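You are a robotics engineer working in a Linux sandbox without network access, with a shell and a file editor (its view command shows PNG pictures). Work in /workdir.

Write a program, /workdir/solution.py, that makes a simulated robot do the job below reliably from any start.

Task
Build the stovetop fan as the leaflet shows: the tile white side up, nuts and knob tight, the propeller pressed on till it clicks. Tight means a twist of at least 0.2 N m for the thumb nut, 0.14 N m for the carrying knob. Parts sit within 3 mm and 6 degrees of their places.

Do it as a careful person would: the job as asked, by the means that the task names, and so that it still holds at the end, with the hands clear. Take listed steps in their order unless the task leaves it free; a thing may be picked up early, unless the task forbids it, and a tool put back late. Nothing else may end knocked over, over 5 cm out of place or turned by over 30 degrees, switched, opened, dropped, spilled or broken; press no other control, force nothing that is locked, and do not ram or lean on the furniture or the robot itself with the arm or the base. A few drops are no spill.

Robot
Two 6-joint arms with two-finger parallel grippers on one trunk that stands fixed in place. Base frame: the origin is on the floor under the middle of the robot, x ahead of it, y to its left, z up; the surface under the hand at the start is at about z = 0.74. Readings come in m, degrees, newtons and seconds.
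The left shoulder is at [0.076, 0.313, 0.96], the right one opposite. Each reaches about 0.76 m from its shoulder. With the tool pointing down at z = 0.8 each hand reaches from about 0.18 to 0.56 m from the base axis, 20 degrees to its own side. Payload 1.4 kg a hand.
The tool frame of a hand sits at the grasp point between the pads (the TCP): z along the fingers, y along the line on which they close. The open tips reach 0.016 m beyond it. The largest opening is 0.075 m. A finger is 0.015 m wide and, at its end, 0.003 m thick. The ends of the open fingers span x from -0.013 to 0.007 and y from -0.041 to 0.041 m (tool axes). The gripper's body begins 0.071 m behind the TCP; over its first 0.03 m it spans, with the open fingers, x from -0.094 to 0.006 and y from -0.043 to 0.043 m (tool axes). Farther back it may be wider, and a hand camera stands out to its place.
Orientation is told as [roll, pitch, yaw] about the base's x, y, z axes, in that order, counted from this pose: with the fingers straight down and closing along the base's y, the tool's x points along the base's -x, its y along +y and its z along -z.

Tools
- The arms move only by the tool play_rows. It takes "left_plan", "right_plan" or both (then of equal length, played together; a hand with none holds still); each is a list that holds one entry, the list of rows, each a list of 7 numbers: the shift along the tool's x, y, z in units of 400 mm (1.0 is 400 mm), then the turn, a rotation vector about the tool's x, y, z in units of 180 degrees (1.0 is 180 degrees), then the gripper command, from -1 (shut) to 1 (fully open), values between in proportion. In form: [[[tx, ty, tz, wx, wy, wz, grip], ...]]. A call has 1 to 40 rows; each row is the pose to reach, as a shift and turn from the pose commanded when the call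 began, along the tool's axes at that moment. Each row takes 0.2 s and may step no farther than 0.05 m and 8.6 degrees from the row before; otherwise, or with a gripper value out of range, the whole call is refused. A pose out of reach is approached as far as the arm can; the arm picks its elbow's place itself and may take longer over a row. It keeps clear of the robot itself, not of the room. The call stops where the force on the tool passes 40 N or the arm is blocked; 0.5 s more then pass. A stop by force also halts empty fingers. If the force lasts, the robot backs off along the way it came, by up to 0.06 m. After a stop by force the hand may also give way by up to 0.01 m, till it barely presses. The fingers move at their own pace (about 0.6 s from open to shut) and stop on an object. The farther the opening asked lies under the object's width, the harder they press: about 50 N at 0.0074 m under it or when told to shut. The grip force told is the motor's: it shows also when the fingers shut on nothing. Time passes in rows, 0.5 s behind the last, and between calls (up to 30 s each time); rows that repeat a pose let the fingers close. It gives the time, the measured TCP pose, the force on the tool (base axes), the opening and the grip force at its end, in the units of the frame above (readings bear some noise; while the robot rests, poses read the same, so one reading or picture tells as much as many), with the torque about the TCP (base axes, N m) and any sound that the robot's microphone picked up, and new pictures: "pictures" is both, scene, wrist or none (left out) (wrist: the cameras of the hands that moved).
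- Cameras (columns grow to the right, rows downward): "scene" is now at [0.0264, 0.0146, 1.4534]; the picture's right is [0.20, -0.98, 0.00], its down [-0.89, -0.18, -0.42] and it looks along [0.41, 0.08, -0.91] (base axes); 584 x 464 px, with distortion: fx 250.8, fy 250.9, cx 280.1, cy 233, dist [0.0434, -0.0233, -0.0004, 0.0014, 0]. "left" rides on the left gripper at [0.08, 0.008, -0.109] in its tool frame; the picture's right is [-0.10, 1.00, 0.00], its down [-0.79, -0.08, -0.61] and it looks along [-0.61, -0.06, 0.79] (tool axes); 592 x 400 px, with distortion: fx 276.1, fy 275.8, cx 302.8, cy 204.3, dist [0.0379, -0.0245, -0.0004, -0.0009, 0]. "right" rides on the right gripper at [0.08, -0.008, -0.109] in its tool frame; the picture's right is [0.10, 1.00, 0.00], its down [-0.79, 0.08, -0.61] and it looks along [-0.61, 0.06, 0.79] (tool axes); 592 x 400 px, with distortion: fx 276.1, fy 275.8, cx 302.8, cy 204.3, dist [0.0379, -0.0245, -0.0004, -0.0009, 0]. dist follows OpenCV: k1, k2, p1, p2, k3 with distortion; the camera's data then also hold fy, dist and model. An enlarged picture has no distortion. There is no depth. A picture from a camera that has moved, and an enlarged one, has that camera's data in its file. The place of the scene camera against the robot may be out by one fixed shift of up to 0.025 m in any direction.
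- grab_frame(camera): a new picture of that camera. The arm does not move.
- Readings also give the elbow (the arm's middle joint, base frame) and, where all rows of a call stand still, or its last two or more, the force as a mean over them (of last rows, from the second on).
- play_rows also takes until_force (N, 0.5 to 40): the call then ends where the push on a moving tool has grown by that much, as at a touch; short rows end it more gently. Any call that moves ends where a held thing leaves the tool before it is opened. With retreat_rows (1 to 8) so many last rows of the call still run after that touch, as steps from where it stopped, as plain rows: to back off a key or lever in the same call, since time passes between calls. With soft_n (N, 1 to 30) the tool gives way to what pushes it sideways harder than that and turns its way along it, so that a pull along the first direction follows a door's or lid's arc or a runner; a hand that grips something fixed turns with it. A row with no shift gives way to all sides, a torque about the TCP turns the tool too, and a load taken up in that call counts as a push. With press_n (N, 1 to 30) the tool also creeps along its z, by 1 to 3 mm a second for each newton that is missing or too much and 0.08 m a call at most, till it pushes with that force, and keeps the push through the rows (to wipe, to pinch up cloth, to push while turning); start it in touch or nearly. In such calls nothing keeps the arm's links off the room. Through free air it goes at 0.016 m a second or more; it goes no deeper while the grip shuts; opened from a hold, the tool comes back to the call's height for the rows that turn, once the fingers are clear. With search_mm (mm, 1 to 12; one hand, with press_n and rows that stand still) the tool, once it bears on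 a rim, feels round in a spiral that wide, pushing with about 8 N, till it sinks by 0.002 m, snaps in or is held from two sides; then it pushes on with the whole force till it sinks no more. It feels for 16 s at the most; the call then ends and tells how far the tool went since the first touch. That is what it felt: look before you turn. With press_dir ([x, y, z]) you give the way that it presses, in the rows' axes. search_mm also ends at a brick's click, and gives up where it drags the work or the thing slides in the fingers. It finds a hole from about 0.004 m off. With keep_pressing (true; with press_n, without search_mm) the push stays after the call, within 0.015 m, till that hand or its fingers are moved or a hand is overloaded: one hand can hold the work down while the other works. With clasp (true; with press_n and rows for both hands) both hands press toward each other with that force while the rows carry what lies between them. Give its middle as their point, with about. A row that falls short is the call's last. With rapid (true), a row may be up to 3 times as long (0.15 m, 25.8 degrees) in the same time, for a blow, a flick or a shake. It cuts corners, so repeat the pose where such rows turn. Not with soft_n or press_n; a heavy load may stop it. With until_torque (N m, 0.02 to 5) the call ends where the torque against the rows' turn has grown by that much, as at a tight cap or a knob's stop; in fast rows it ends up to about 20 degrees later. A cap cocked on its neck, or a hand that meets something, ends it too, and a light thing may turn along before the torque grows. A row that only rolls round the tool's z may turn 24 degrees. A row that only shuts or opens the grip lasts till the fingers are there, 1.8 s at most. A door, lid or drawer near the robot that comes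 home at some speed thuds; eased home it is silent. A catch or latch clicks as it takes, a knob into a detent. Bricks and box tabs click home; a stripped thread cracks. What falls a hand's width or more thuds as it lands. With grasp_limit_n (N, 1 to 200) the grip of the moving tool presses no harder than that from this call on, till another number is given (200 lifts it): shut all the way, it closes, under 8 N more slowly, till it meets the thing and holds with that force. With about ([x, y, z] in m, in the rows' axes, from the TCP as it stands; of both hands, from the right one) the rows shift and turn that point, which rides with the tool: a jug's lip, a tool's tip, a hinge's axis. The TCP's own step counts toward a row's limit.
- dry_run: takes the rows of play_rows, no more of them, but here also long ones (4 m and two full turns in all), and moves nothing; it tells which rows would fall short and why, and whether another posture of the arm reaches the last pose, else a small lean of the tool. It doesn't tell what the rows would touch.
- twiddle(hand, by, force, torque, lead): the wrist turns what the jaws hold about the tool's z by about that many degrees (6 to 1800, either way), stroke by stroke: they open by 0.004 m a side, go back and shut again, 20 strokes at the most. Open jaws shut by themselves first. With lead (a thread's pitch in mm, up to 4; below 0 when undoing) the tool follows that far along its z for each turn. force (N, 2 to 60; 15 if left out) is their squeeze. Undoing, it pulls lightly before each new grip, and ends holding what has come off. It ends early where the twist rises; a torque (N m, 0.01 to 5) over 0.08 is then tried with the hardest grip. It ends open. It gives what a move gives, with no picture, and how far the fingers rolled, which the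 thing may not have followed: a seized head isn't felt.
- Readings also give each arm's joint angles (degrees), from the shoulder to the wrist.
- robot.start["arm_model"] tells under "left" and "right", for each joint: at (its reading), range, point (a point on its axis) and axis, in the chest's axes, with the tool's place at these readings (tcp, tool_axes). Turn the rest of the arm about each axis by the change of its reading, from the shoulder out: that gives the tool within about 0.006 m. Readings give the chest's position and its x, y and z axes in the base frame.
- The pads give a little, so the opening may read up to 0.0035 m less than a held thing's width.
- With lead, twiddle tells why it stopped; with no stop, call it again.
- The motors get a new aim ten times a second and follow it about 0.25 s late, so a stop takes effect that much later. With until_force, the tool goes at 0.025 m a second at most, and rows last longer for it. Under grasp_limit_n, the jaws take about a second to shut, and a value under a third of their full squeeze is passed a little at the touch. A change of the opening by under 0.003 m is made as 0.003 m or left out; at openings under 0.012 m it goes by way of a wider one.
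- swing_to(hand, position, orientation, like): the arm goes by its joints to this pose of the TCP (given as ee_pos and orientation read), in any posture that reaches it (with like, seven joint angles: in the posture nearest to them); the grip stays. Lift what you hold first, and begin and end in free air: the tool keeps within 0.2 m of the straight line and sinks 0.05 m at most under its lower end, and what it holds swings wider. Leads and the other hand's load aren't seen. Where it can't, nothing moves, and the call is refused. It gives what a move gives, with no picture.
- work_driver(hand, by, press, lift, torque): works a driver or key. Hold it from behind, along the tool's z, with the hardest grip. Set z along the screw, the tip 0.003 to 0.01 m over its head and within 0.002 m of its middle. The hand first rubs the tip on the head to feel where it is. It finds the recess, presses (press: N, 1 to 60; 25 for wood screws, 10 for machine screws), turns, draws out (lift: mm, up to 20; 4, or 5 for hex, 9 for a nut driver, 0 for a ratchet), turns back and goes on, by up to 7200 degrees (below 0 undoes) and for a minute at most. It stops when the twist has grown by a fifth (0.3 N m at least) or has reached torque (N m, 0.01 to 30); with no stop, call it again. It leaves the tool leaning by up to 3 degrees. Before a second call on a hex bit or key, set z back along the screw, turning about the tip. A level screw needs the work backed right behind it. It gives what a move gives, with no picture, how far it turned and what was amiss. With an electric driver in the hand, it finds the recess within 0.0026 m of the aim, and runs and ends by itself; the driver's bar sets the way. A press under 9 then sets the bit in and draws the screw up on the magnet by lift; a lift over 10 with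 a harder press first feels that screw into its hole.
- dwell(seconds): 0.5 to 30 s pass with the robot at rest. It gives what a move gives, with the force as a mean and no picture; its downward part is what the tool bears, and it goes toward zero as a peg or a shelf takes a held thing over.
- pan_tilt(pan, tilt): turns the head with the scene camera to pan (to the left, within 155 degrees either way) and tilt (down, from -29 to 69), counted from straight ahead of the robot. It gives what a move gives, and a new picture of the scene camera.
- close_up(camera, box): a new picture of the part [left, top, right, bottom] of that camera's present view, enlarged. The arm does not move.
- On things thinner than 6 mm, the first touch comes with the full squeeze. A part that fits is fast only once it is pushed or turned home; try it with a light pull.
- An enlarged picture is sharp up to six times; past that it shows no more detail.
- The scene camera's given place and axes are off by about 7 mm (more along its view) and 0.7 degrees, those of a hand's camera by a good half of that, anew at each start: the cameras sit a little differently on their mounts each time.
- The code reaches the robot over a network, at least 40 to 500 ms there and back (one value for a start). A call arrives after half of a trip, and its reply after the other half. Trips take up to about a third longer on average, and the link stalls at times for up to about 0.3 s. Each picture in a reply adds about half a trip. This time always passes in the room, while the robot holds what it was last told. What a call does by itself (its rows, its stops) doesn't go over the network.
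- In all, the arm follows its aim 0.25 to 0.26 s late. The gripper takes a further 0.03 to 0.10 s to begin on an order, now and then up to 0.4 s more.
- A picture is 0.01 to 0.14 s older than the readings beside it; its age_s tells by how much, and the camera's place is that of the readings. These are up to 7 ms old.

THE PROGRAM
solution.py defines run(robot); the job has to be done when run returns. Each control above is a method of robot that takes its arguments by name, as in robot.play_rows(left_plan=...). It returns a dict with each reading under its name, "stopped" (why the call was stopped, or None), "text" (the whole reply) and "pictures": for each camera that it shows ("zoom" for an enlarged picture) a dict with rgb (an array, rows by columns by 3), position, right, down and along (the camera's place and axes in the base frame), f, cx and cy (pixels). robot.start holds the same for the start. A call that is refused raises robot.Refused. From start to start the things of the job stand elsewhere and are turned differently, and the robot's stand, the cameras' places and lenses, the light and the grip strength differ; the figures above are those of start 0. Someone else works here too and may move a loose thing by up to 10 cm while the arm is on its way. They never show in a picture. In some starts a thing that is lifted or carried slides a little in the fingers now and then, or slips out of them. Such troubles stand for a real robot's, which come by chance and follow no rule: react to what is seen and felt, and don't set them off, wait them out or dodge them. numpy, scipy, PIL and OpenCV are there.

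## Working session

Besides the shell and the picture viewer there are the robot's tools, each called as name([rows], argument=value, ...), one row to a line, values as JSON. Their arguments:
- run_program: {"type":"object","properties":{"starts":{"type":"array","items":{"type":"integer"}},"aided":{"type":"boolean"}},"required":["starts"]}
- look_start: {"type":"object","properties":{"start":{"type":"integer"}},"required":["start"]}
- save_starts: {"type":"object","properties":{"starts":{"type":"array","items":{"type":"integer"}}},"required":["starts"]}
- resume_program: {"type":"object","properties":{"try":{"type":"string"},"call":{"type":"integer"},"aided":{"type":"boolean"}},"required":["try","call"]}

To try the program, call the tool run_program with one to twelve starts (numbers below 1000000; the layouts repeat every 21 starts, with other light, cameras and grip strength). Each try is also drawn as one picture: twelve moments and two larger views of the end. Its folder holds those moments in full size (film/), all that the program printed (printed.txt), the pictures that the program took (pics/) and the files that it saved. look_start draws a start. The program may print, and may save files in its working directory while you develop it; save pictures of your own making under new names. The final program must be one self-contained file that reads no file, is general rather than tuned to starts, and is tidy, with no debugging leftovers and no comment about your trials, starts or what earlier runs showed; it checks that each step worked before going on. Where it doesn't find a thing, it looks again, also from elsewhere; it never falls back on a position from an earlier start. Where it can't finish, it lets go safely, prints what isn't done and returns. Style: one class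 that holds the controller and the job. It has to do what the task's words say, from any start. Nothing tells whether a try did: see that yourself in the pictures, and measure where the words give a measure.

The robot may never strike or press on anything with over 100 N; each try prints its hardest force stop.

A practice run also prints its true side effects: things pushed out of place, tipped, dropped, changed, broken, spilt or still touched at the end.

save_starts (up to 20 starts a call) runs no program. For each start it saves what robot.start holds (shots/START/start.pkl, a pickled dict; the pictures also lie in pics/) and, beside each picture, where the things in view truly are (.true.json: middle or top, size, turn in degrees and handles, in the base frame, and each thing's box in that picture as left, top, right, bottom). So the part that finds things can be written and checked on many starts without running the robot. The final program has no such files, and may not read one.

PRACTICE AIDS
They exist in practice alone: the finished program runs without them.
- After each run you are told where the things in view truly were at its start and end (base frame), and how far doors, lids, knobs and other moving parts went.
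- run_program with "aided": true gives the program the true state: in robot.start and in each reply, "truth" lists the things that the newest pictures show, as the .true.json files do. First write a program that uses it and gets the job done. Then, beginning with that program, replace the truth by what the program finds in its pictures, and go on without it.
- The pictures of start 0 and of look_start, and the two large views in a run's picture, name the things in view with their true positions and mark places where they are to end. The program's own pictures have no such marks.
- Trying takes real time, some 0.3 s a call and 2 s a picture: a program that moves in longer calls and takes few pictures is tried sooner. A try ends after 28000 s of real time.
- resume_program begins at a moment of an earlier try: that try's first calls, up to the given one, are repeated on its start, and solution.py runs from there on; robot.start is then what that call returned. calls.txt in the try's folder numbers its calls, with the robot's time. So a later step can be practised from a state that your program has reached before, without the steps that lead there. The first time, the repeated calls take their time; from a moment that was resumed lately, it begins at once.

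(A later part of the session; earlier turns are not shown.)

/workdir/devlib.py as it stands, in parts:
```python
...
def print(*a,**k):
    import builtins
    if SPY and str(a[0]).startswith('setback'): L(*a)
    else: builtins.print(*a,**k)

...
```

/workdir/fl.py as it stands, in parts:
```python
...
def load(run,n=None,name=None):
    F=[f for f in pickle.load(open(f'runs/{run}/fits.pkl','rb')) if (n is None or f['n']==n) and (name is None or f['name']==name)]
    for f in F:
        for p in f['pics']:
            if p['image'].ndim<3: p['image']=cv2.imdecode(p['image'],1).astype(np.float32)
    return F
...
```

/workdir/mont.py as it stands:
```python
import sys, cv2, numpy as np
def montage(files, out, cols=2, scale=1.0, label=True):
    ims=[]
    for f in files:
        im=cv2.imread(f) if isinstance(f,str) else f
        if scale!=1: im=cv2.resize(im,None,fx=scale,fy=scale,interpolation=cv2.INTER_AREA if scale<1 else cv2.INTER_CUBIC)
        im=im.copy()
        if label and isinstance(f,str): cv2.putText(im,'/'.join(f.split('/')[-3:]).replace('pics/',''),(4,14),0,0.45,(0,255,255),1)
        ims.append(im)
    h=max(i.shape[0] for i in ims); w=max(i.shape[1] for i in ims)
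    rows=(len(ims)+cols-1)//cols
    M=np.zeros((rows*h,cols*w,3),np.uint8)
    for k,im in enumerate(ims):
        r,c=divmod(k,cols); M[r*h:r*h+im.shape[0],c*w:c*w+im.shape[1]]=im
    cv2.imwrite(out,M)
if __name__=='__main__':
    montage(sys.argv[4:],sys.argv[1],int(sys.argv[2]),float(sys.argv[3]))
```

View /workdir/tmp/m.png

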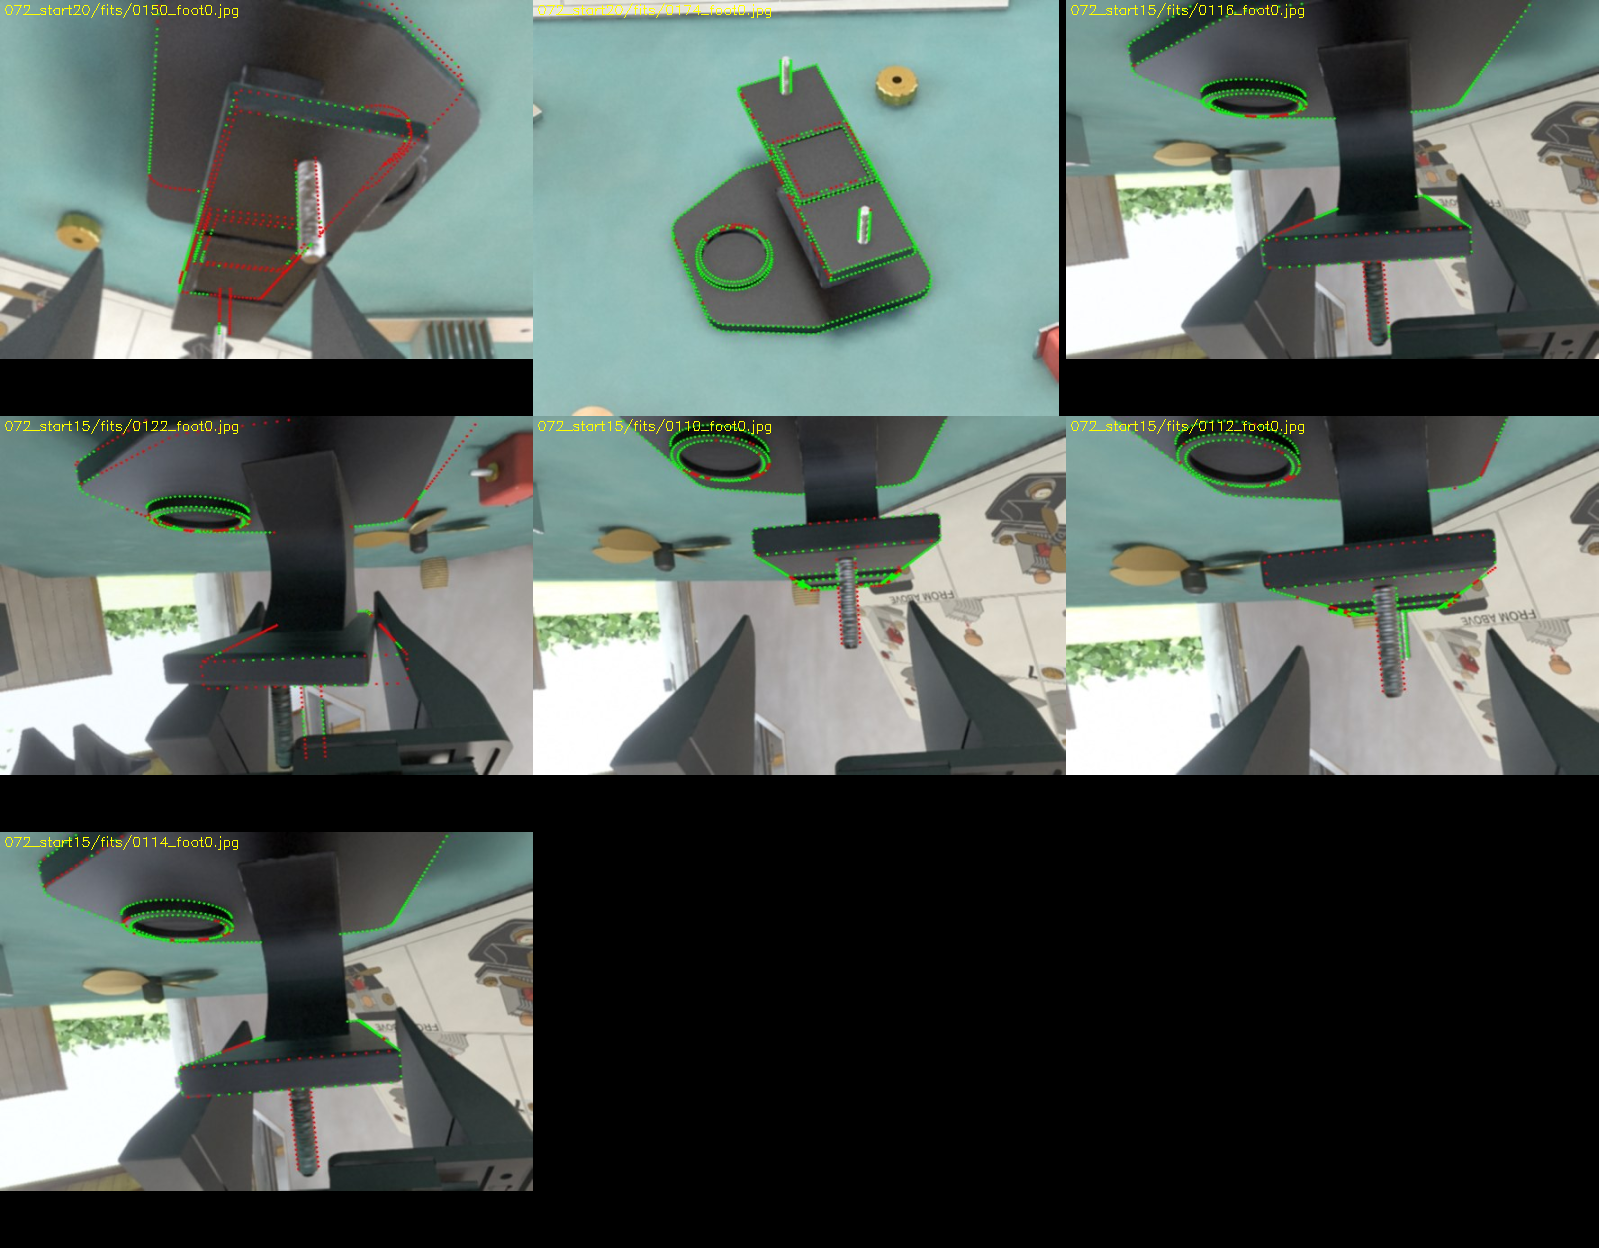

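```bash
cd /workdir && echo == 12; awk '/STEP 3/{c++} c>=1' runs/072_start12/log.txt | grep -E "WATCH|MEASURE|setback|PICK|fit tile|TRUE|REVIEW|EXAMINE|MAKE" | cut -c1-170 | head -60
```

```text
== 12
[231 382s] PICK tile ('left', 270, 30) [445.37 334.65]
[235 396s]   fit tile q=0.84 at [447.62 334.99 739.05] yaw 70.7 tilt 0.2 d [ 1.07 -2.01 -0.41  0.25 -0.09 -0.05]
[237 399s]   fit tile q=0.88 at [447.8  334.21 738.95] yaw 70.5 tilt 0.3 d [-0.68 -0.43 -0.09 -0.01 -0.08 -0.11]
[239 401s]   fit tile q=0.85 at [447.41 334.43 739.38] yaw 70.6 tilt 0.3 d [ 0.08  0.44  0.43 -0.03  0.02  0.09]
[241 403s]   fit tile q=0.85 at [447.76 333.24 739.38] yaw 70.4 tilt 0.3 d [-1.   -0.72  0.01 -0.03 -0.02 -0.2 ]
[243 405s]   fit tile q=0.84 at [447.9  333.62 739.4 ] yaw 70.6 tilt 0.3 d [ 0.08  0.04 -0.05  0.08  0.23 -0.04]
[245 408s]   fit tile q=0.83 at [439.86 334.41 786.82] yaw 70.4 tilt 0.9 d [ 0.05  0.49  0.31  0.23 -0.07  0.03]
[247 412s]   fit tile q=0.82 at [417.99 319.47 769.26] yaw 92.9 tilt 0.5 d [-0.02 -0.06 -0.06 -0.03  0.06  0.01]
[253 420s]   fit tile q=0.88 at [419.2  320.28 738.91] yaw 93.1 tilt 0.2 d [ 0.17 -0.17 -1.09  0.09 -0.2  -0.25]
[253 420s] PICK tile ('left', 270, 10) [419.2  320.28]
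[256 425s]   fit tile q=0.90 at [418.05 320.36 738.86] yaw 93.2 tilt 0.3 d [ 0.14  1.15 -0.05 -0.31  0.02  0.07]
[258 427s]   fit tile q=0.89 at [418.38 320.92 739.05] yaw 93.2 tilt 0.2 d [ 0.54 -0.36  0.18  0.23  0.02  0.02]
[260 430s]   fit tile q=0.88 at [418.41 320.86 739.06] yaw 93.2 tilt 0.2 d [-0.06 -0.04  0.01  0.06 -0.06  0.04]
[262 431s]   fit tile q=0.87 at [418.42 320.61 739.26] yaw 93.2 tilt 0.1 d [ 0.1  -0.15  0.31  0.05 -0.08  0.07]
[264 434s]   fit tile q=0.84 at [414.88 319.74 786.23] yaw 93.1 tilt 0.5 d [-0.01 -0.07 -0.08  0.02 -0.05  0.01]
[267 439s]   fit tile q=0.86 at [346.13  21.45 838.39] yaw 44.9 tilt 0.9 d [-0.04  0.18  0.24  0.36  0.04 -0.1 ]
[267 439s] WATCH tile [-5.36  1.07 23.66] tilt [0.2 0.2] yaw 90.8 q 0.86 fan [348.2  17.  741.3] [-0.4 -0.3]
[270 443s]   fit tile q=0.85 at [351.44  16.47 825.97] yaw 44.1 tilt 3.6 d [ 0.02  0.05  0.05  0.03 -0.04  0.14]
[270 443s] WATCH tile [-0.26 -0.47  6.1 ] tilt [0.3 0.4] yaw 90.1 q 0.85 fan [348.4  16.9 741.4] [-0.4 -0.2]
[273 445s]   fit tile q=0.86 at [351.82  16.63 823.25] yaw 44.1 tilt 4.4 d [-0.04 -0.33 -0.47 -1.28  0.07 -0.05]
[273 445s] WATCH tile [-0.25 -0.35  3.39] tilt [-0.7  0.4] yaw 90.1 q 0.86 fan [348.4  16.9 741.4] [-0.4 -0.2]
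[276 447s]   fit tile q=0.86 at [352.89  16.36 823.  ] yaw 43.5 tilt 4.6 d [-0.04 -0.16 -0.16 -0.18  0.07 -0.04]
[276 447s] WATCH tile [0.79 0.02 3.24] tilt [-1.1  0.4] yaw 89.5 q 0.86 fan [348.5  17.1 741.2] [-0.4 -0.3]
[279 449s]   fit tile q=0.87 at [351.39  18.17 816.88] yaw 43.3 tilt 3.9 d [-0.06  0.01 -0.01 -0.1   0.08 -0.26]
[279 449s] WATCH tile [-1.74 -0.41 -2.6 ] tilt [-0.3  0.5] yaw 89.2 q 0.87 fan [348.6  17.5 741.1] [-0.5 -0.2]
[281 449s]   fit tile q=0.87 at [351.39  18.06 816.9 ] yaw 43.2 tilt 3.9 d [ 0.    0.02  0.02 -0.02  0.01 -0.01]
[281 449s] WATCH tile [0.92 2.26 2.34] tilt [-3.6 -2.7] yaw 89.2 q 0.87 fan [348.5  17.4 741.2] [-0.5 -0.2]
[284 452s]   fit tile q=0.85 at [348.9   16.04 817.26] yaw 43.9 tilt 5.3 d [ 0.06  0.02  0.04  0.05 -0.08  0.02]
[284 452s] WATCH tile [ 0.33 -0.57  2.87] tilt [-4.  -4.2] yaw 89.9 q 0.85 fan [348.3  16.7 741. ] [-0.4 -0.4]
[286 452s]   fit tile q=0.85 at [348.84  16.01 817.24] yaw 43.8 tilt 5.2 d [-0.04 -0.   -0.01 -0.01  0.07 -0.07]
[286 452s] WATCH tile [ 0.34 -0.62  2.87] tilt [-4.1 -4.1] yaw 89.8 q 0.85 fan [348.3  16.8 741. ] [-0.5 -0.4]
[289 455s]   fit tile q=0.86 at [348.17  15.44 817.16] yaw 43.8 tilt 5.2 d [ 0.02 -0.01 -0.   -0.   -0.06  0.03]
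[289 455s] WATCH tile [ 0.33 -0.59  2.87] tilt [-4.1 -4.1] yaw 89.9 q 0.86 fan [347.5  16.2 740.9] [-0.5 -0.4]
[298 467s]   fit tile q=0.76 at [ 0.34 -0.43 74.83] yaw 90.0 tilt 4.4 d [-0.43 -0.34  1.43 -4.42 -0.01 -0.  ]
[298 467s] MEASURE tile [-0.43 -0.34  1.43 -4.42 -0.01 -0.  ]
[298 467s] setback: the tile does not sit in its place
[321 477s] REVIEW tile
[327 509s]   fit tile q=0.80 at [ 1.43 -0.72 74.61] yaw 0.1 tilt 3.9 d [ 1.43 -0.72  1.21  1.22 -3.66  0.11]
[327 509s] MEASURE tile [ 1.43 -0.72  1.21  1.22 -3.66  0.11]
[327 509s] EXAMINE tile
[330 524s]   fit tile q=0.50 at [ 364.21 -378.08  738.99] yaw 39.8 tilt 0.5 d [-32.82 -28.87  -1.01  -0.47   0.14  -8.24]
[330 524s]   fit tile- q=0.53 at [ 366.08 -239.4   738.34] yaw -45.9 tilt 0.1 d [ -2.9  -14.86  -1.66   0.05   0.13 134.11]
[330 524s]   fit tile-- q=0.51 at [ 363.06 -360.22  742.79] yaw 40.5 tilt 0.6 d [-12.09  -8.02   2.79  -0.64  -0.05  -7.45]
[333 537s]   fit tile q=0.50 at [491.6  272.94 740.59] yaw 60.7 tilt 0.2 d [ 19.66 -12.58   0.59  -0.06  -0.15  12.73]
[333 537s]   fit tile- q=0.80 at [457.86 228.1  740.09] yaw -124.6 tilt 0.2 d [-14.03 -17.83   0.09  -0.14  -0.09  55.44]
[333 537s]   fit tile-- q=0.44 at [506.56 314.85 740.  ] yaw 58.3 tilt 0.1 d [52.19  1.81 -0.    0.06  0.01 10.27]
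[333 537s] PICK tile ('left', 180, 10) [457.86 228.1 ]
[337 548s]   fit tile- q=0.08 at [481.83 218.77 740.43] yaw -132.7 tilt 0.2 d [-5.92 25.03  0.42  0.03 -0.1  -8.18]
[337 548s] setback: the tile is not where it was
[363 558s]   fit tile q=0.45 at [554.49 250.2  739.8 ] yaw 10.7 tilt 0.0 d [ 18.49   6.18  -0.2   -0.01   0.02 -37.31]
[363 558s]   fit tile- q=0.37 at [546.75 246.68 741.25] yaw -169.2 tilt 0.1 d [-10.34 -19.84   1.25   0.07  -0.    10.76]
[363 558s]   fit tile-- q=0.42 at [554.8  250.64 739.97] yaw 10.7 tilt 0.0 d [ 17.28   7.01  -0.03  -0.01   0.01 -37.29]
[364 558s]   fit tile q=0.45 at [554.43 250.08 739.79] yaw 10.6 tilt 0.0 d [ 12.26  11.43  -0.21  -0.01   0.02 -37.39]
[364 558s]   fit tile- q=0.37 at [544.68 244.08 740.21] yaw 10.8 tilt 0.1 d [  -0.44  -16.26    0.21    0.06   -0.16 -169.24]
[364 558s]   fit tile-- q=0.42 at [554.73 250.51 739.98] yaw 10.7 tilt 0.0 d [ 11.01  12.28  -0.02  -0.02   0.01 -37.35]
[365 558s]   fit tile q=0.35 at [541.69 247.5  741.21] yaw 10.5 tilt 0.2 d [ 34.65  -3.82   1.21  -0.02   0.19 -37.46]
[365 558s]   fit tile- q=0.22 at [490.65 236.03 740.43] yaw 10.8 tilt 0.0 d [  15.45  -17.01    0.43    0.     -0.02 -169.25]
[365 558s]   fit tile-- q=0.23 at [542.38 248.2  740.38] yaw 10.4 tilt 0.0 d [ 33.97  -3.16   0.38  -0.04   0.02 -37.6 ]
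[365 558s] EXAMINE tile
[367 593s]   fit tile q=0.65 at [586.98 244.94 725.16] yaw 10.5 tilt 0.6 d [ 18.11 -28.1  -14.84   0.11   0.55 -37.47]
```

```bash
cd /workdir && echo == 18; grep -E "offsets|fit fing" runs/072_start18/log.txt; awk '/^\[12[0-9] /{c++} c>=1' runs/072_start18/log.txt | cut -c1-200 | head -22; awk '/STEP 6/{c++} c>=1' runs/072_start18/log.txt | grep -E "WATCH|mv l block" | cut -c1-200 | head -24
```

```text
== 18
[3 4s]   fit fing q=0.87 at [198.42 295.61 953.85] yaw 180.0 tilt 169.7 d [ 0.29 -4.11 -3.75  0.24  0.01 -0.18]
[6 9s]   fit fing q=0.91 at [ 191.69 -302.69  952.22] yaw -180.0 tilt 169.9 d [ 7.04 -2.88 -2.19 -0.06  0.05  0.09]
[80 110s] offsets [array([-1.89,  1.4 , -1.62,  4.01, -0.72, -2.12]), array([ 1.52, -0.43,  0.53, -2.13,  0.2 , -3.24])] []
[121 189s]     mv r  d [ 0.  -4.3 -2.1  6.4  0.   0. ] err [-0.13 -0.19 -0.1  -0.22 -0.07 -0.13] mm [2.2 0.1 1.4] F [-0.3 -0.3  0.4] sag [-0.1  0.1  0.5 -0.3 -0.1  0.1]
[122 189s]   fit nut q=0.66 at [ 422.16 -120.9   739.51] yaw -13.4 tilt 0.7 d [ 0.95 -0.85 -0.49 -0.71 -0.02  0.  ]
[122 189s] PICK foot ('left', 0, 50) [626.05  -2.16]
[123 195s]     mv r  d [-86.3 -57.4  39.8   9.2   0.    0.2] err [ 0.29 -0.98 -0.44  0.31  0.86  0.87] mm [-0.2 -1.1  5.2] F [0.6 0.7 0.6] sag [ 0.1 -0.4  0.3 -0.1  0.4  0.5]
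[125 203s]     mv l  d [ 95.5  72.4 -69.1 -33.7  30.9  31. ] err [ 0.3  -0.21  0.04 -0.18 -0.15 -0.12] mm [-1.3 -3.6  2.2] F [-0.7  1.2 -0.4] sag [ 0.  -0.   0.2 -0.   0.1  0.1]
[126 203s]   fit foot q=0.66 at [626.51   1.44 739.53] yaw 8.3 tilt 0.2 d [ 0.93  3.5   0.53  0.27 -0.09  0.79]
[127 206s]     mv l  d [-0.3  0.7  2.4 -2.7  0.9  0.5] err [-0.01 -0.23 -0.24  0.09 -0.25 -0.3 ] mm [ 0.7 -1.   3.6] F [ 0.6  0.  -0.3] sag [ 0.  -0.   0.2 -0.   0.1  0.1]
[128 206s]   fit foot q=0.61 at [624.86  -0.32 739.5 ] yaw 8.1 tilt 0.2 d [-1.89 -1.5  -0.03 -0.01  0.01 -0.24]
[129 208s]     mv l  d [-0.8  6.1 -3.6 -2.7 -0.5 -0.7] err [-0.03 -0.07 -0.02  0.29 -0.12  0.1 ] mm [-0.5  0.3  0.1] F [ 1.6 -1.1  0. ] sag [ 0.  -0.   0.2 -0.   0.1  0.1]
[130 208s]   fit foot q=0.51 at [623.37   0.56 739.98] yaw 9.8 tilt 0.1 d [-1.35  1.09  0.48 -0.01 -0.05  1.78]
[132 210s]   fit foot q=0.52 at [624.91  -0.5  739.84] yaw 8.0 tilt 0.1 d [ 1.38 -0.25 -0.03 -0.1  -0.01 -0.03]
[132 210s]   fit foot q=0.54 at [623.17  -0.3  740.06] yaw 9.8 tilt 0.1 d [-0.3   0.2   0.19 -0.05 -0.07  1.7 ]
[132 210s]   fit foot q=0.54 at [623.17  -0.3  740.06] yaw 9.8 tilt 0.1 d [-0.31  0.2   0.19 -0.05 -0.07  1.71]
[133 214s] ODD play_rows {'stops so far': 1}
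[133 214s] play_rows {} -> stops so far: 1 | stopped in row 8 (left hand): the arm was blocked; the commanded pose is now the measured one
[133 214s] setback: the left arm was stopped: stopped in row 8 (left hand): the arm was blocked; the commanded pose is now the measured one
[134 215s] ODD play_rows {'stops so far': 1}
[135 216s] ODD play_rows {'stops so far': 1}
[136 219s] ODD play_rows {'stops so far': 2}
[136 219s] play_rows {} -> stops so far: 2 | stopped in row 8 (left hand): the arm was blocked; the commanded pose is now the measured one
[136 219s] setback: the left arm was stopped: stopped in row 8 (left hand): the arm was blocked; the commanded pose is now the measured one
[137 220s] ODD play_rows {'stops so far': 2}
[988 1346s]     mv l block d [-0.3 -1.3 -8.7 10.2 -0.1 -0.3] err [ 0.1  -1.53  3.57 -1.79  0.06 -0.18] mm [-4.7  0.4 -3.4] F [-2.8  1.5 -4.5] sag [-0.9 -1.2  3.  -3.3 -1.7 -0.8]
[990 1352s]     mv l block d [ 31.6 -35.1  38.5 -10.3  14.7  52.4] err [ 0.36 -2.04  2.31 -1.22  1.43 -0.88] mm [-1.9  5.2  2.6] F [ 0.8 -0.6 -2.6] sag [-0.9 -3.3  3.5 -3.5 -1.7 -0.8]
[996 1358s] WATCH block [-5.3   0.64 46.75] tilt [-0.1 -1.3] yaw -0.4 q 0.79 fan [353.1  19.2 741.4] [ 0.6 -0.5]
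[997 1363s]     mv l block d [-0.7  1.8  2.1 -3.7 -1.4  0.1] err [ 0.46  0.15  1.27 -1.15  1.35 -0.02] mm [-0.4  1.4 -6.7] F [ 0.8 -0.6 -2.9] sag [-0.4 -3.2  3.5 -3.5 -0.4 -0.8]
[1000 1363s] WATCH block [-0.74  0.47  1.93] tilt [ 0.1 -1.4] yaw 0.1 q 0.79 fan [354.   20.8 741.1] [ 0.6 -0.7]
[1001 1366s]     mv l block d [ 0.   0.  -0.3  0.  -0.1  0. ] err [-0.02 -0.08  0.55 -0.43  0.09 -0.1 ] mm [-0.2  0.9 -2. ] F [ 1.5 -2.2 -0.8] sag [-0.5 -3.2  3.5 -3.5 -0.4 -0.9]
[1004 1366s] WATCH block [-0.05  0.78  0.75] tilt [-0.1 -1.4] yaw 0.1 q 0.78 fan [353.9  20.8 741.6] [ 0.6 -0.6]
[1005 1368s]     mv l block d [ 0.  -0.4  0.   0.  -0.2  0. ] err [ 0.04  0.21  0.38 -0.33  0.17 -0.01] mm [-0.2  0.5 -3.1] F [ 1.4 -2.6  0.9] sag [-0.4 -3.1  3.5 -3.5 -0.4 -0.9]
[1008 1368s] WATCH block [-0.1   0.77  0.9 ] tilt [-0.3 -1.4] yaw 0.0 q 0.79 fan [353.7  20.5 741.1] [ 0.6 -0.7]
[1009 1371s]     mv l block d [ 0.  -0.4  0.   0.  -0.2  0. ] err [ 0.01  0.23  0.17 -0.12  0.16 -0.  ] mm [ 0.   0.6 -2.4] F [ 1.8 -0.7  1.9] sag [-0.4 -3.1  3.5 -3.5 -0.4 -0.9]
[1012 1371s] WATCH block [-0.12  0.87  1.04] tilt [-0.4 -1.4] yaw 0.0 q 0.79 fan [353.6  20.3 741. ] [ 0.6 -0.7]
[1013 1373s]     mv l block d [ 0.  -0.3  0.   0.  -0.2  0. ] err [-0.02  0.08  0.32 -0.24  0.19 -0.03] mm [ 0.1  0.9 -2. ] F [ 2.2 -2.4  0.9] sag [-0.4 -3.   3.5 -3.5 -0.3 -0.9]
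[1016 1373s] WATCH block [-0.17  0.9   1.18] tilt [-0.5 -1.4] yaw 0.0 q 0.78 fan [353.3  20.4 741.2] [ 0.6 -0.7]
[1017 1376s]     mv l block d [ 0.  -0.3  0.   0.  -0.2  0. ] err [ 0.04  0.15  0.2  -0.19  0.25  0.03] mm [ 0.1  0.4 -1.9] F [ 1.7 -1.9  0.4] sag [-0.4 -3.   3.5 -3.5 -0.2 -0.9]
[1020 1376s] WATCH block [-0.24  0.67  1.37] tilt [-0.7 -1.4] yaw -0.0 q 0.77 fan [353.5  20.  741. ] [ 0.6 -0.7]
[1021 1378s]     mv l block d [ 0.   0.  -0.1  0.  -0.2  0. ] err [ 0.01 -0.02  0.14  0.04  0.18  0.02] mm [-0.3  0.9 -0.6] F [ 0.5 -1.1 -0.5] sag [-0.4 -3.   3.5 -3.5 -0.2 -0.9]
[1024 1378s] WATCH block [-0.16  0.62  1.41] tilt [-0.6 -1.4] yaw 0.1 q 0.78 fan [353.4  19.9 740.9] [ 0.7 -0.7]
[1025 1381s]     mv l block d [ 0.   0.   0.   0.  -0.2  0. ] err [-0.01 -0.01 -0.03  0.07  0.18  0.02] mm [0.3 0.5 0.2] F [ 2.2 -2.   2.6] sag [-0.4 -3.   3.5 -3.5 -0.2 -0.8]
[1028 1381s] WATCH block [-0.15  0.6   1.39] tilt [-0.7 -1.4] yaw 0.0 q 0.78 fan [353.5  20.1 740.9] [ 0.7 -0.6]
[1029 1384s]     mv l block d [ 0.   0.   0.   0.  -0.2  0. ] err [-0.   -0.08  0.07 -0.05  0.18  0.02] mm [0.3 0.4 0.2] F [ 1.9 -1.8  2.1] sag [-0.4 -3.   3.5 -3.5 -0.2 -0.8]
[1032 1384s] WATCH block [-0.14  0.65  1.39] tilt [-0.7 -1.4] yaw 0.0 q 0.78 fan [353.3  19.8 741. ] [ 0.7 -0.7]
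[1033 1386s]     mv l block d [ 0.   0.   0.   0.  -0.2  0. ] err [ 0.04 -0.06  0.05 -0.03  0.16 -0.04] mm [0.1 0.2 0.2] F [ 2.3 -2.9  2.3] sag [-0.4 -3.   3.5 -3.5 -0.2 -0.9]
[1036 1386s] WATCH block [-0.17  0.71  1.4 ] tilt [-0.7 -1.4] yaw 0.0 q 0.78 fan [353.1  19.5 740.9] [ 0.7 -0.7]
[1037 1389s]     mv l block d [ 0.   0.   0.   0.  -0.2  0. ] err [ 0.03 -0.01 -0.03  0.03  0.18 -0.01] mm [0.2 0.2 0.2] F [ 2.5 -2.3  4.3] sag [-0.4 -3.1  3.5 -3.5 -0.2 -0.9]
```

```bash
cd /workdir && sed -n '/^\[137 /,/^\[215 /p' runs/072_start18/log.txt | grep -v "ODD\|fit [a-eg-z]" | cut -c1-200 | head -30; sed -n 131,138p runs/072_start18/calls.txt | cut -c1-300; python3 - <<'E'
import pickle,numpy as np
np.set_printoptions(precision=1,suppress=True,linewidth=200)
for k in pickle.load(open('runs/072_start18/kd.pkl','rb')):
    if 128<=k[0]<=142: print(k)
E
python3 mont.py tmp/m.png 3 .9 runs/072_start18/fits/01{28,30,32}_foot0.jpg runs/072_start12/fits/{0289_tile0,0298_tile0,0298_tile1,0327_tile0,0327_tile1,0333_tile-0}.jpg
```

```text
[139 223s]     mv l foot d [ -0.1   1.5 -10.9   9.3  -0.   -0.1] err [-0.01 -1.66  1.61 -2.22  0.02 -0.07] mm [ 3.6 -2.4 12. ] F [ 0.5 -0.8 -4.2] sag [ 0.  -0.   0.2 -0.   0.1  0.1]
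[141 236s]     mv l foot d [ -2.1 -40.3  85.1 -43.7 -66.  -68.9] err [ 0.1   0.77  0.91 -3.48  1.51  0.79] mm [ 5.8 -0.5 -4.6] F [-0.3  0.5 -5.8] sag [ 0.1  0.8  1.1 -3.5  1.6  0.8]
[142 236s]   fit foot q=0.50 at [388.42  -1.28 765.05] yaw -81.8 tilt 1.7 d [ 0.23 -0.06  0.04 -0.01 -0.13  0.01]
[143 238s]     mv l foot d [-0.1  2.9  0.4 -1.2 -1.4 -0.9] err [-0.    0.27 -0.26  0.1  -0.04 -0.38] mm [ 0.8 -0.4 -0.8] F [-1.1 -0.5 -6.2] sag [ 0.1  0.9  1.1 -3.5  1.5  0.7]
[144 240s]     mv l foot d [ 0.   1.4  0.7 -2.2  0.   0.4] err [-0.03 -0.47 -0.71  0.32 -0.18 -0.04] mm [ 3.7 -2.8  6.5] F [-0.9  0.8 -5.6] sag [ 0.1  0.9  1.1 -3.5  1.5  0.7]
[147 244s]     mv l  d [-1.9 -6.7  0.5  7.3 -1.2 -1.8] err [ 0.29  0.96 -0.14 -3.91  0.72  0.42] mm [ 9.7 -6.8  1.9] F [0.5 0.  0. ] sag [ 0.2  0.3  0.2 -1.3  0.3  0.2]
[148 244s]   fit foot q=0.57 at [385.54  -2.45 741.8 ] yaw -83.0 tilt 0.6 d [-0.89  0.92  1.8   0.48 -0.37  0.22]
[149 253s]     mv l  d [-91.  -34.3  -1.   66.9  36.5  39.5] err [-1.11  0.14  4.67 -3.18 -3.57 -0.96] mm [ -0.4 -10.7 -20.9] F [ 0.   1.1 -0.4] sag [ 0.2  0.4  2.5 -2.9  0.3  0.2]
[170 253s]   fit foot q=0.80 at [382.7    3.27 740.25] yaw -83.5 tilt 0.4 d [  8.89  -8.74   0.25  -0.07  -0.41 100.5 ]
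[171 253s] EXAMINE foot
[171 253s] PICK foot ('left', 0, 0) [382.7    3.27]
[173 284s]     mv l  d [106.7  59.8 -64.3  13.1   3.2 -37.1] err [ 0.34 -0.98 -1.72  0.45  0.65  0.42] mm [ 4.1 -6.1 14.9] F [-0.2 -1.3  1. ] sag [ 0.3 -0.1  1.7 -2.7  0.6  0.4]
[174 284s]   fit foot q=0.72 at [382.36   0.5  740.97] yaw -83.1 tilt 0.5 d [ 2.71 -0.66  0.71  0.02 -0.18  0.37]
[175 286s]     mv l  d [ 0.1  2.1  3.1 -2.9 -0.2  0.5] err [-0.06 -0.34 -0.83  0.31  0.17 -0.  ] mm [ 2.9 -1.7  6.1] F [-1.2  1.8 -0.3] sag [ 0.3 -0.2  1.4 -2.6  0.6  0.4]
[176 286s]   fit foot q=0.71 at [381.71   0.6  740.76] yaw -83.1 tilt 0.4 d [-0.17 -0.62 -0.21 -0.02  0.06  0.02]
[177 289s]     mv l  d [ 0.1  2.6  6.  -7.7 -0.2  0.1] err [-0.08  0.14 -1.44  0.5   0.09 -0.04] mm [ 4.2 -3.3  4.8] F [ 0.9 -0.8 -0.2] sag [ 0.3 -0.2  1.4 -2.6  0.6  0.4]
[178 289s]   fit foot q=0.69 at [381.75   0.58 740.35] yaw -83.2 tilt 0.4 d [ 0.02  0.04 -0.41 -0.    0.02 -0.08]
[179 290s]     mv l  d [ 0.   0.   1.2 -0.4 -0.4  0. ] err [ 0.03  0.17 -1.52  0.59  0.39  0.04] mm [ 4.2 -3.3  5.1] F [-1.  -1.  -0.8] sag [ 0.3 -0.2  1.4 -2.6  0.6  0.4]
[180 290s]   fit foot q=0.68 at [381.57   0.68 740.31] yaw -83.2 tilt 0.5 d [-0.12 -0.17 -0.05 -0.09  0.02  0.01]
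[181 292s]     mv l  d [ 0.   0.   1.2 -0.3 -0.4  0. ] err [ 0.02  0.13 -1.47  0.5   0.38  0.11] mm [ 4.3 -3.4  5.1] F [-1.5  0.9 -0.2] sag [ 0.3 -0.2  1.4 -2.6  0.6  0.4]
[182 292s]   fit foot q=0.68 at [381.52   0.69 740.32] yaw -83.2 tilt 0.5 d [-0.01 -0.05  0.01  0.01 -0.01  0.01]
[183 294s]     mv l  d [ 0.   0.   1.2 -0.3 -0.4  0. ] err [ 0.02  0.13 -1.44  0.46  0.43  0.08] mm [ 4.5 -3.3  5. ] F [-1.3  0.1  0.3] sag [ 0.3 -0.2  1.4 -2.6  0.6  0.4]
[184 294s]   fit foot q=0.68 at [381.32   0.62 740.12] yaw -83.2 tilt 0.5 d [ 0.04 -0.2  -0.2   0.01  0.04 -0.05]
[185 296s]     mv l  d [ 0.   0.   1.2 -0.3 -0.5  0. ] err [-0.02  0.09 -1.42  0.44  0.39  0.03] mm [ 4.6 -3.3  5.2] F [-1.7 -0.4 -0.7] sag [ 0.3 -0.2  1.4 -2.6  0.6  0.4]
[186 296s]   fit foot q=0.69 at [381.3    0.61 740.13] yaw -83.2 tilt 0.5 d [ 0.   -0.02  0.01 -0.03 -0.01  0.04]
[187 298s]     mv l  d [ 0.   0.   1.2 -0.3 -0.4  0. ] err [-0.01  0.16 -1.52  0.53  0.36  0.02] mm [ 4.5 -3.4  5.1] F [-2.1  1.9  0.5] sag [ 0.3 -0.2  1.4 -2.6  0.6  0.4]
[188 298s]   fit foot q=0.69 at [381.2    0.61 740.13] yaw -83.2 tilt 0.5 d [-0.01 -0.1  -0.    0.01  0.02 -0.02]
[189 300s]     mv l  d [ 0.   0.   1.2 -0.3 -0.4  0. ] err [-0.01  0.06 -1.36  0.35  0.36  0.01] mm [ 4.6 -3.5  5.1] F [-0.9  1.2  0.2] sag [ 0.3 -0.2  1.4 -2.6  0.6  0.4]
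[190 300s]   fit foot q=0.70 at [381.49   0.52 740.54] yaw -83.2 tilt 0.5 d [ 0.13  0.27  0.41  0.01 -0.01 -0.01]
[191 302s]     mv l  d [ 0.   0.   1.2 -0.2 -0.4  0. ] err [-0.02  0.13 -1.35  0.36  0.33  0.07] mm [ 4.4 -3.3  4.6] F [-1.7  1.4 -0.4] sag [ 0.3 -0.2  1.4 -2.6  0.6  0.4]
131 210.1 s play_rows
132 210.3 s close_up
133 214.0 s play_rows
134 215.1 s play_rows
135 215.9 s play_rows
136 218.8 s play_rows
137 219.8 s play_rows
138 220.7 s play_rows
(129, 'left', array([ 36.2,  66.3,  50.3,  18.1, 121.7,  32.4]), array([ 36.1,  66.2,  50.5,  18.3, 121.7,  32.6]), array([ 1.6, -1.1,  0. ]), array([ 0.,  0., -0.]), '', 0.1, 74.89999999999999)
(131, 'left', array([ 36.2,  66.3,  50.3,  18.1, 121.7,  32.4]), array([ 36.2,  66.2,  50.6,  18.2, 121.7,  32.4]), array([ 2.7, -1.2, -0.2]), array([0.1, 0.2, 0.1]), '', 57.7, 51.8)
(133, 'left', array([ 36.6,  62.9,  49.9,  26.1, 121.4,  33. ]), array([ 36.6,  62.9,  49.9,  26.1, 121.4,  33. ]), array([ 0.5,  0.6, -4.3]), array([ 0. , -0.1,  0. ]), 'foot', 58.5, 51.8)
(134, 'left', array([ 36.6,  60.5,  48.3,  22.5, 122.9,  33.1]), array([ 36.6,  63. ,  50.1,  25.5, 121.3,  33. ]), array([ 0. , -1.1, -5.7]), array([0.1, 0.1, 0. ]), 'foot', 57.9, 51.8)
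(135, 'right', array([-61.3, -10.9, 119. ,  63.2,  90.2,   3.4]), array([-61.2, -11.3, 119.3,  63.1,  90.7,   3.8]), array([ 1. , -0.3,  0.3]), array([ 0., -0., -0.]), '', 0.0, 57.1)
(136, 'left', array([ 36.6,  63. ,  45.9,  32.3, 120.7,  33.1]), array([ 36.6,  63. ,  45.9,  32.3, 120.7,  33.1]), array([-0.1,  0.2, -4.8]), array([ 0. , -0.1,  0. ]), 'foot', 57.8, 51.8)
(137, 'left', array([ 36.6,  60.6,  44.2,  28.9, 122.2,  33.1]), array([ 36.6,  63.1,  45.9,  31.8, 120.6,  33. ]), array([ 1.9, -1.2, -5.5]), array([ 0.1,  0.1, -0. ]), 'foot', 58.2, 51.8)
(138, 'right', array([-61.2, -10.9, 119. ,  63.2,  90.3,   3.4]), array([-61.2, -11.3, 119.3,  63.1,  90.7,   3.9]), array([-0.4,  0.7,  0.1]), array([ 0.,  0., -0.]), '', 0.0, 57.1)
(139, 'left', array([ 36.5,  62.3,  33.2,  37.4, 122.1,  33. ]), array([ 36.5,  63. ,  36.4,  38.6, 120.6,  32.9]), array([ 0.5, -0.8, -4.2]), array([0., 0., 0.]), 'foot', 57.9, 51.8)
(141, 'left', array([ 34.4,  21. , 120.2,  -8.3,  52.4, -35.9]), array([ 34.5,  23.4, 122.5,  -8.5,  56.1, -35.2]), array([-0.3,  0.5, -5.8]), array([ 0., -0.,  0.]), 'foot', 58.2, 51.8)
```

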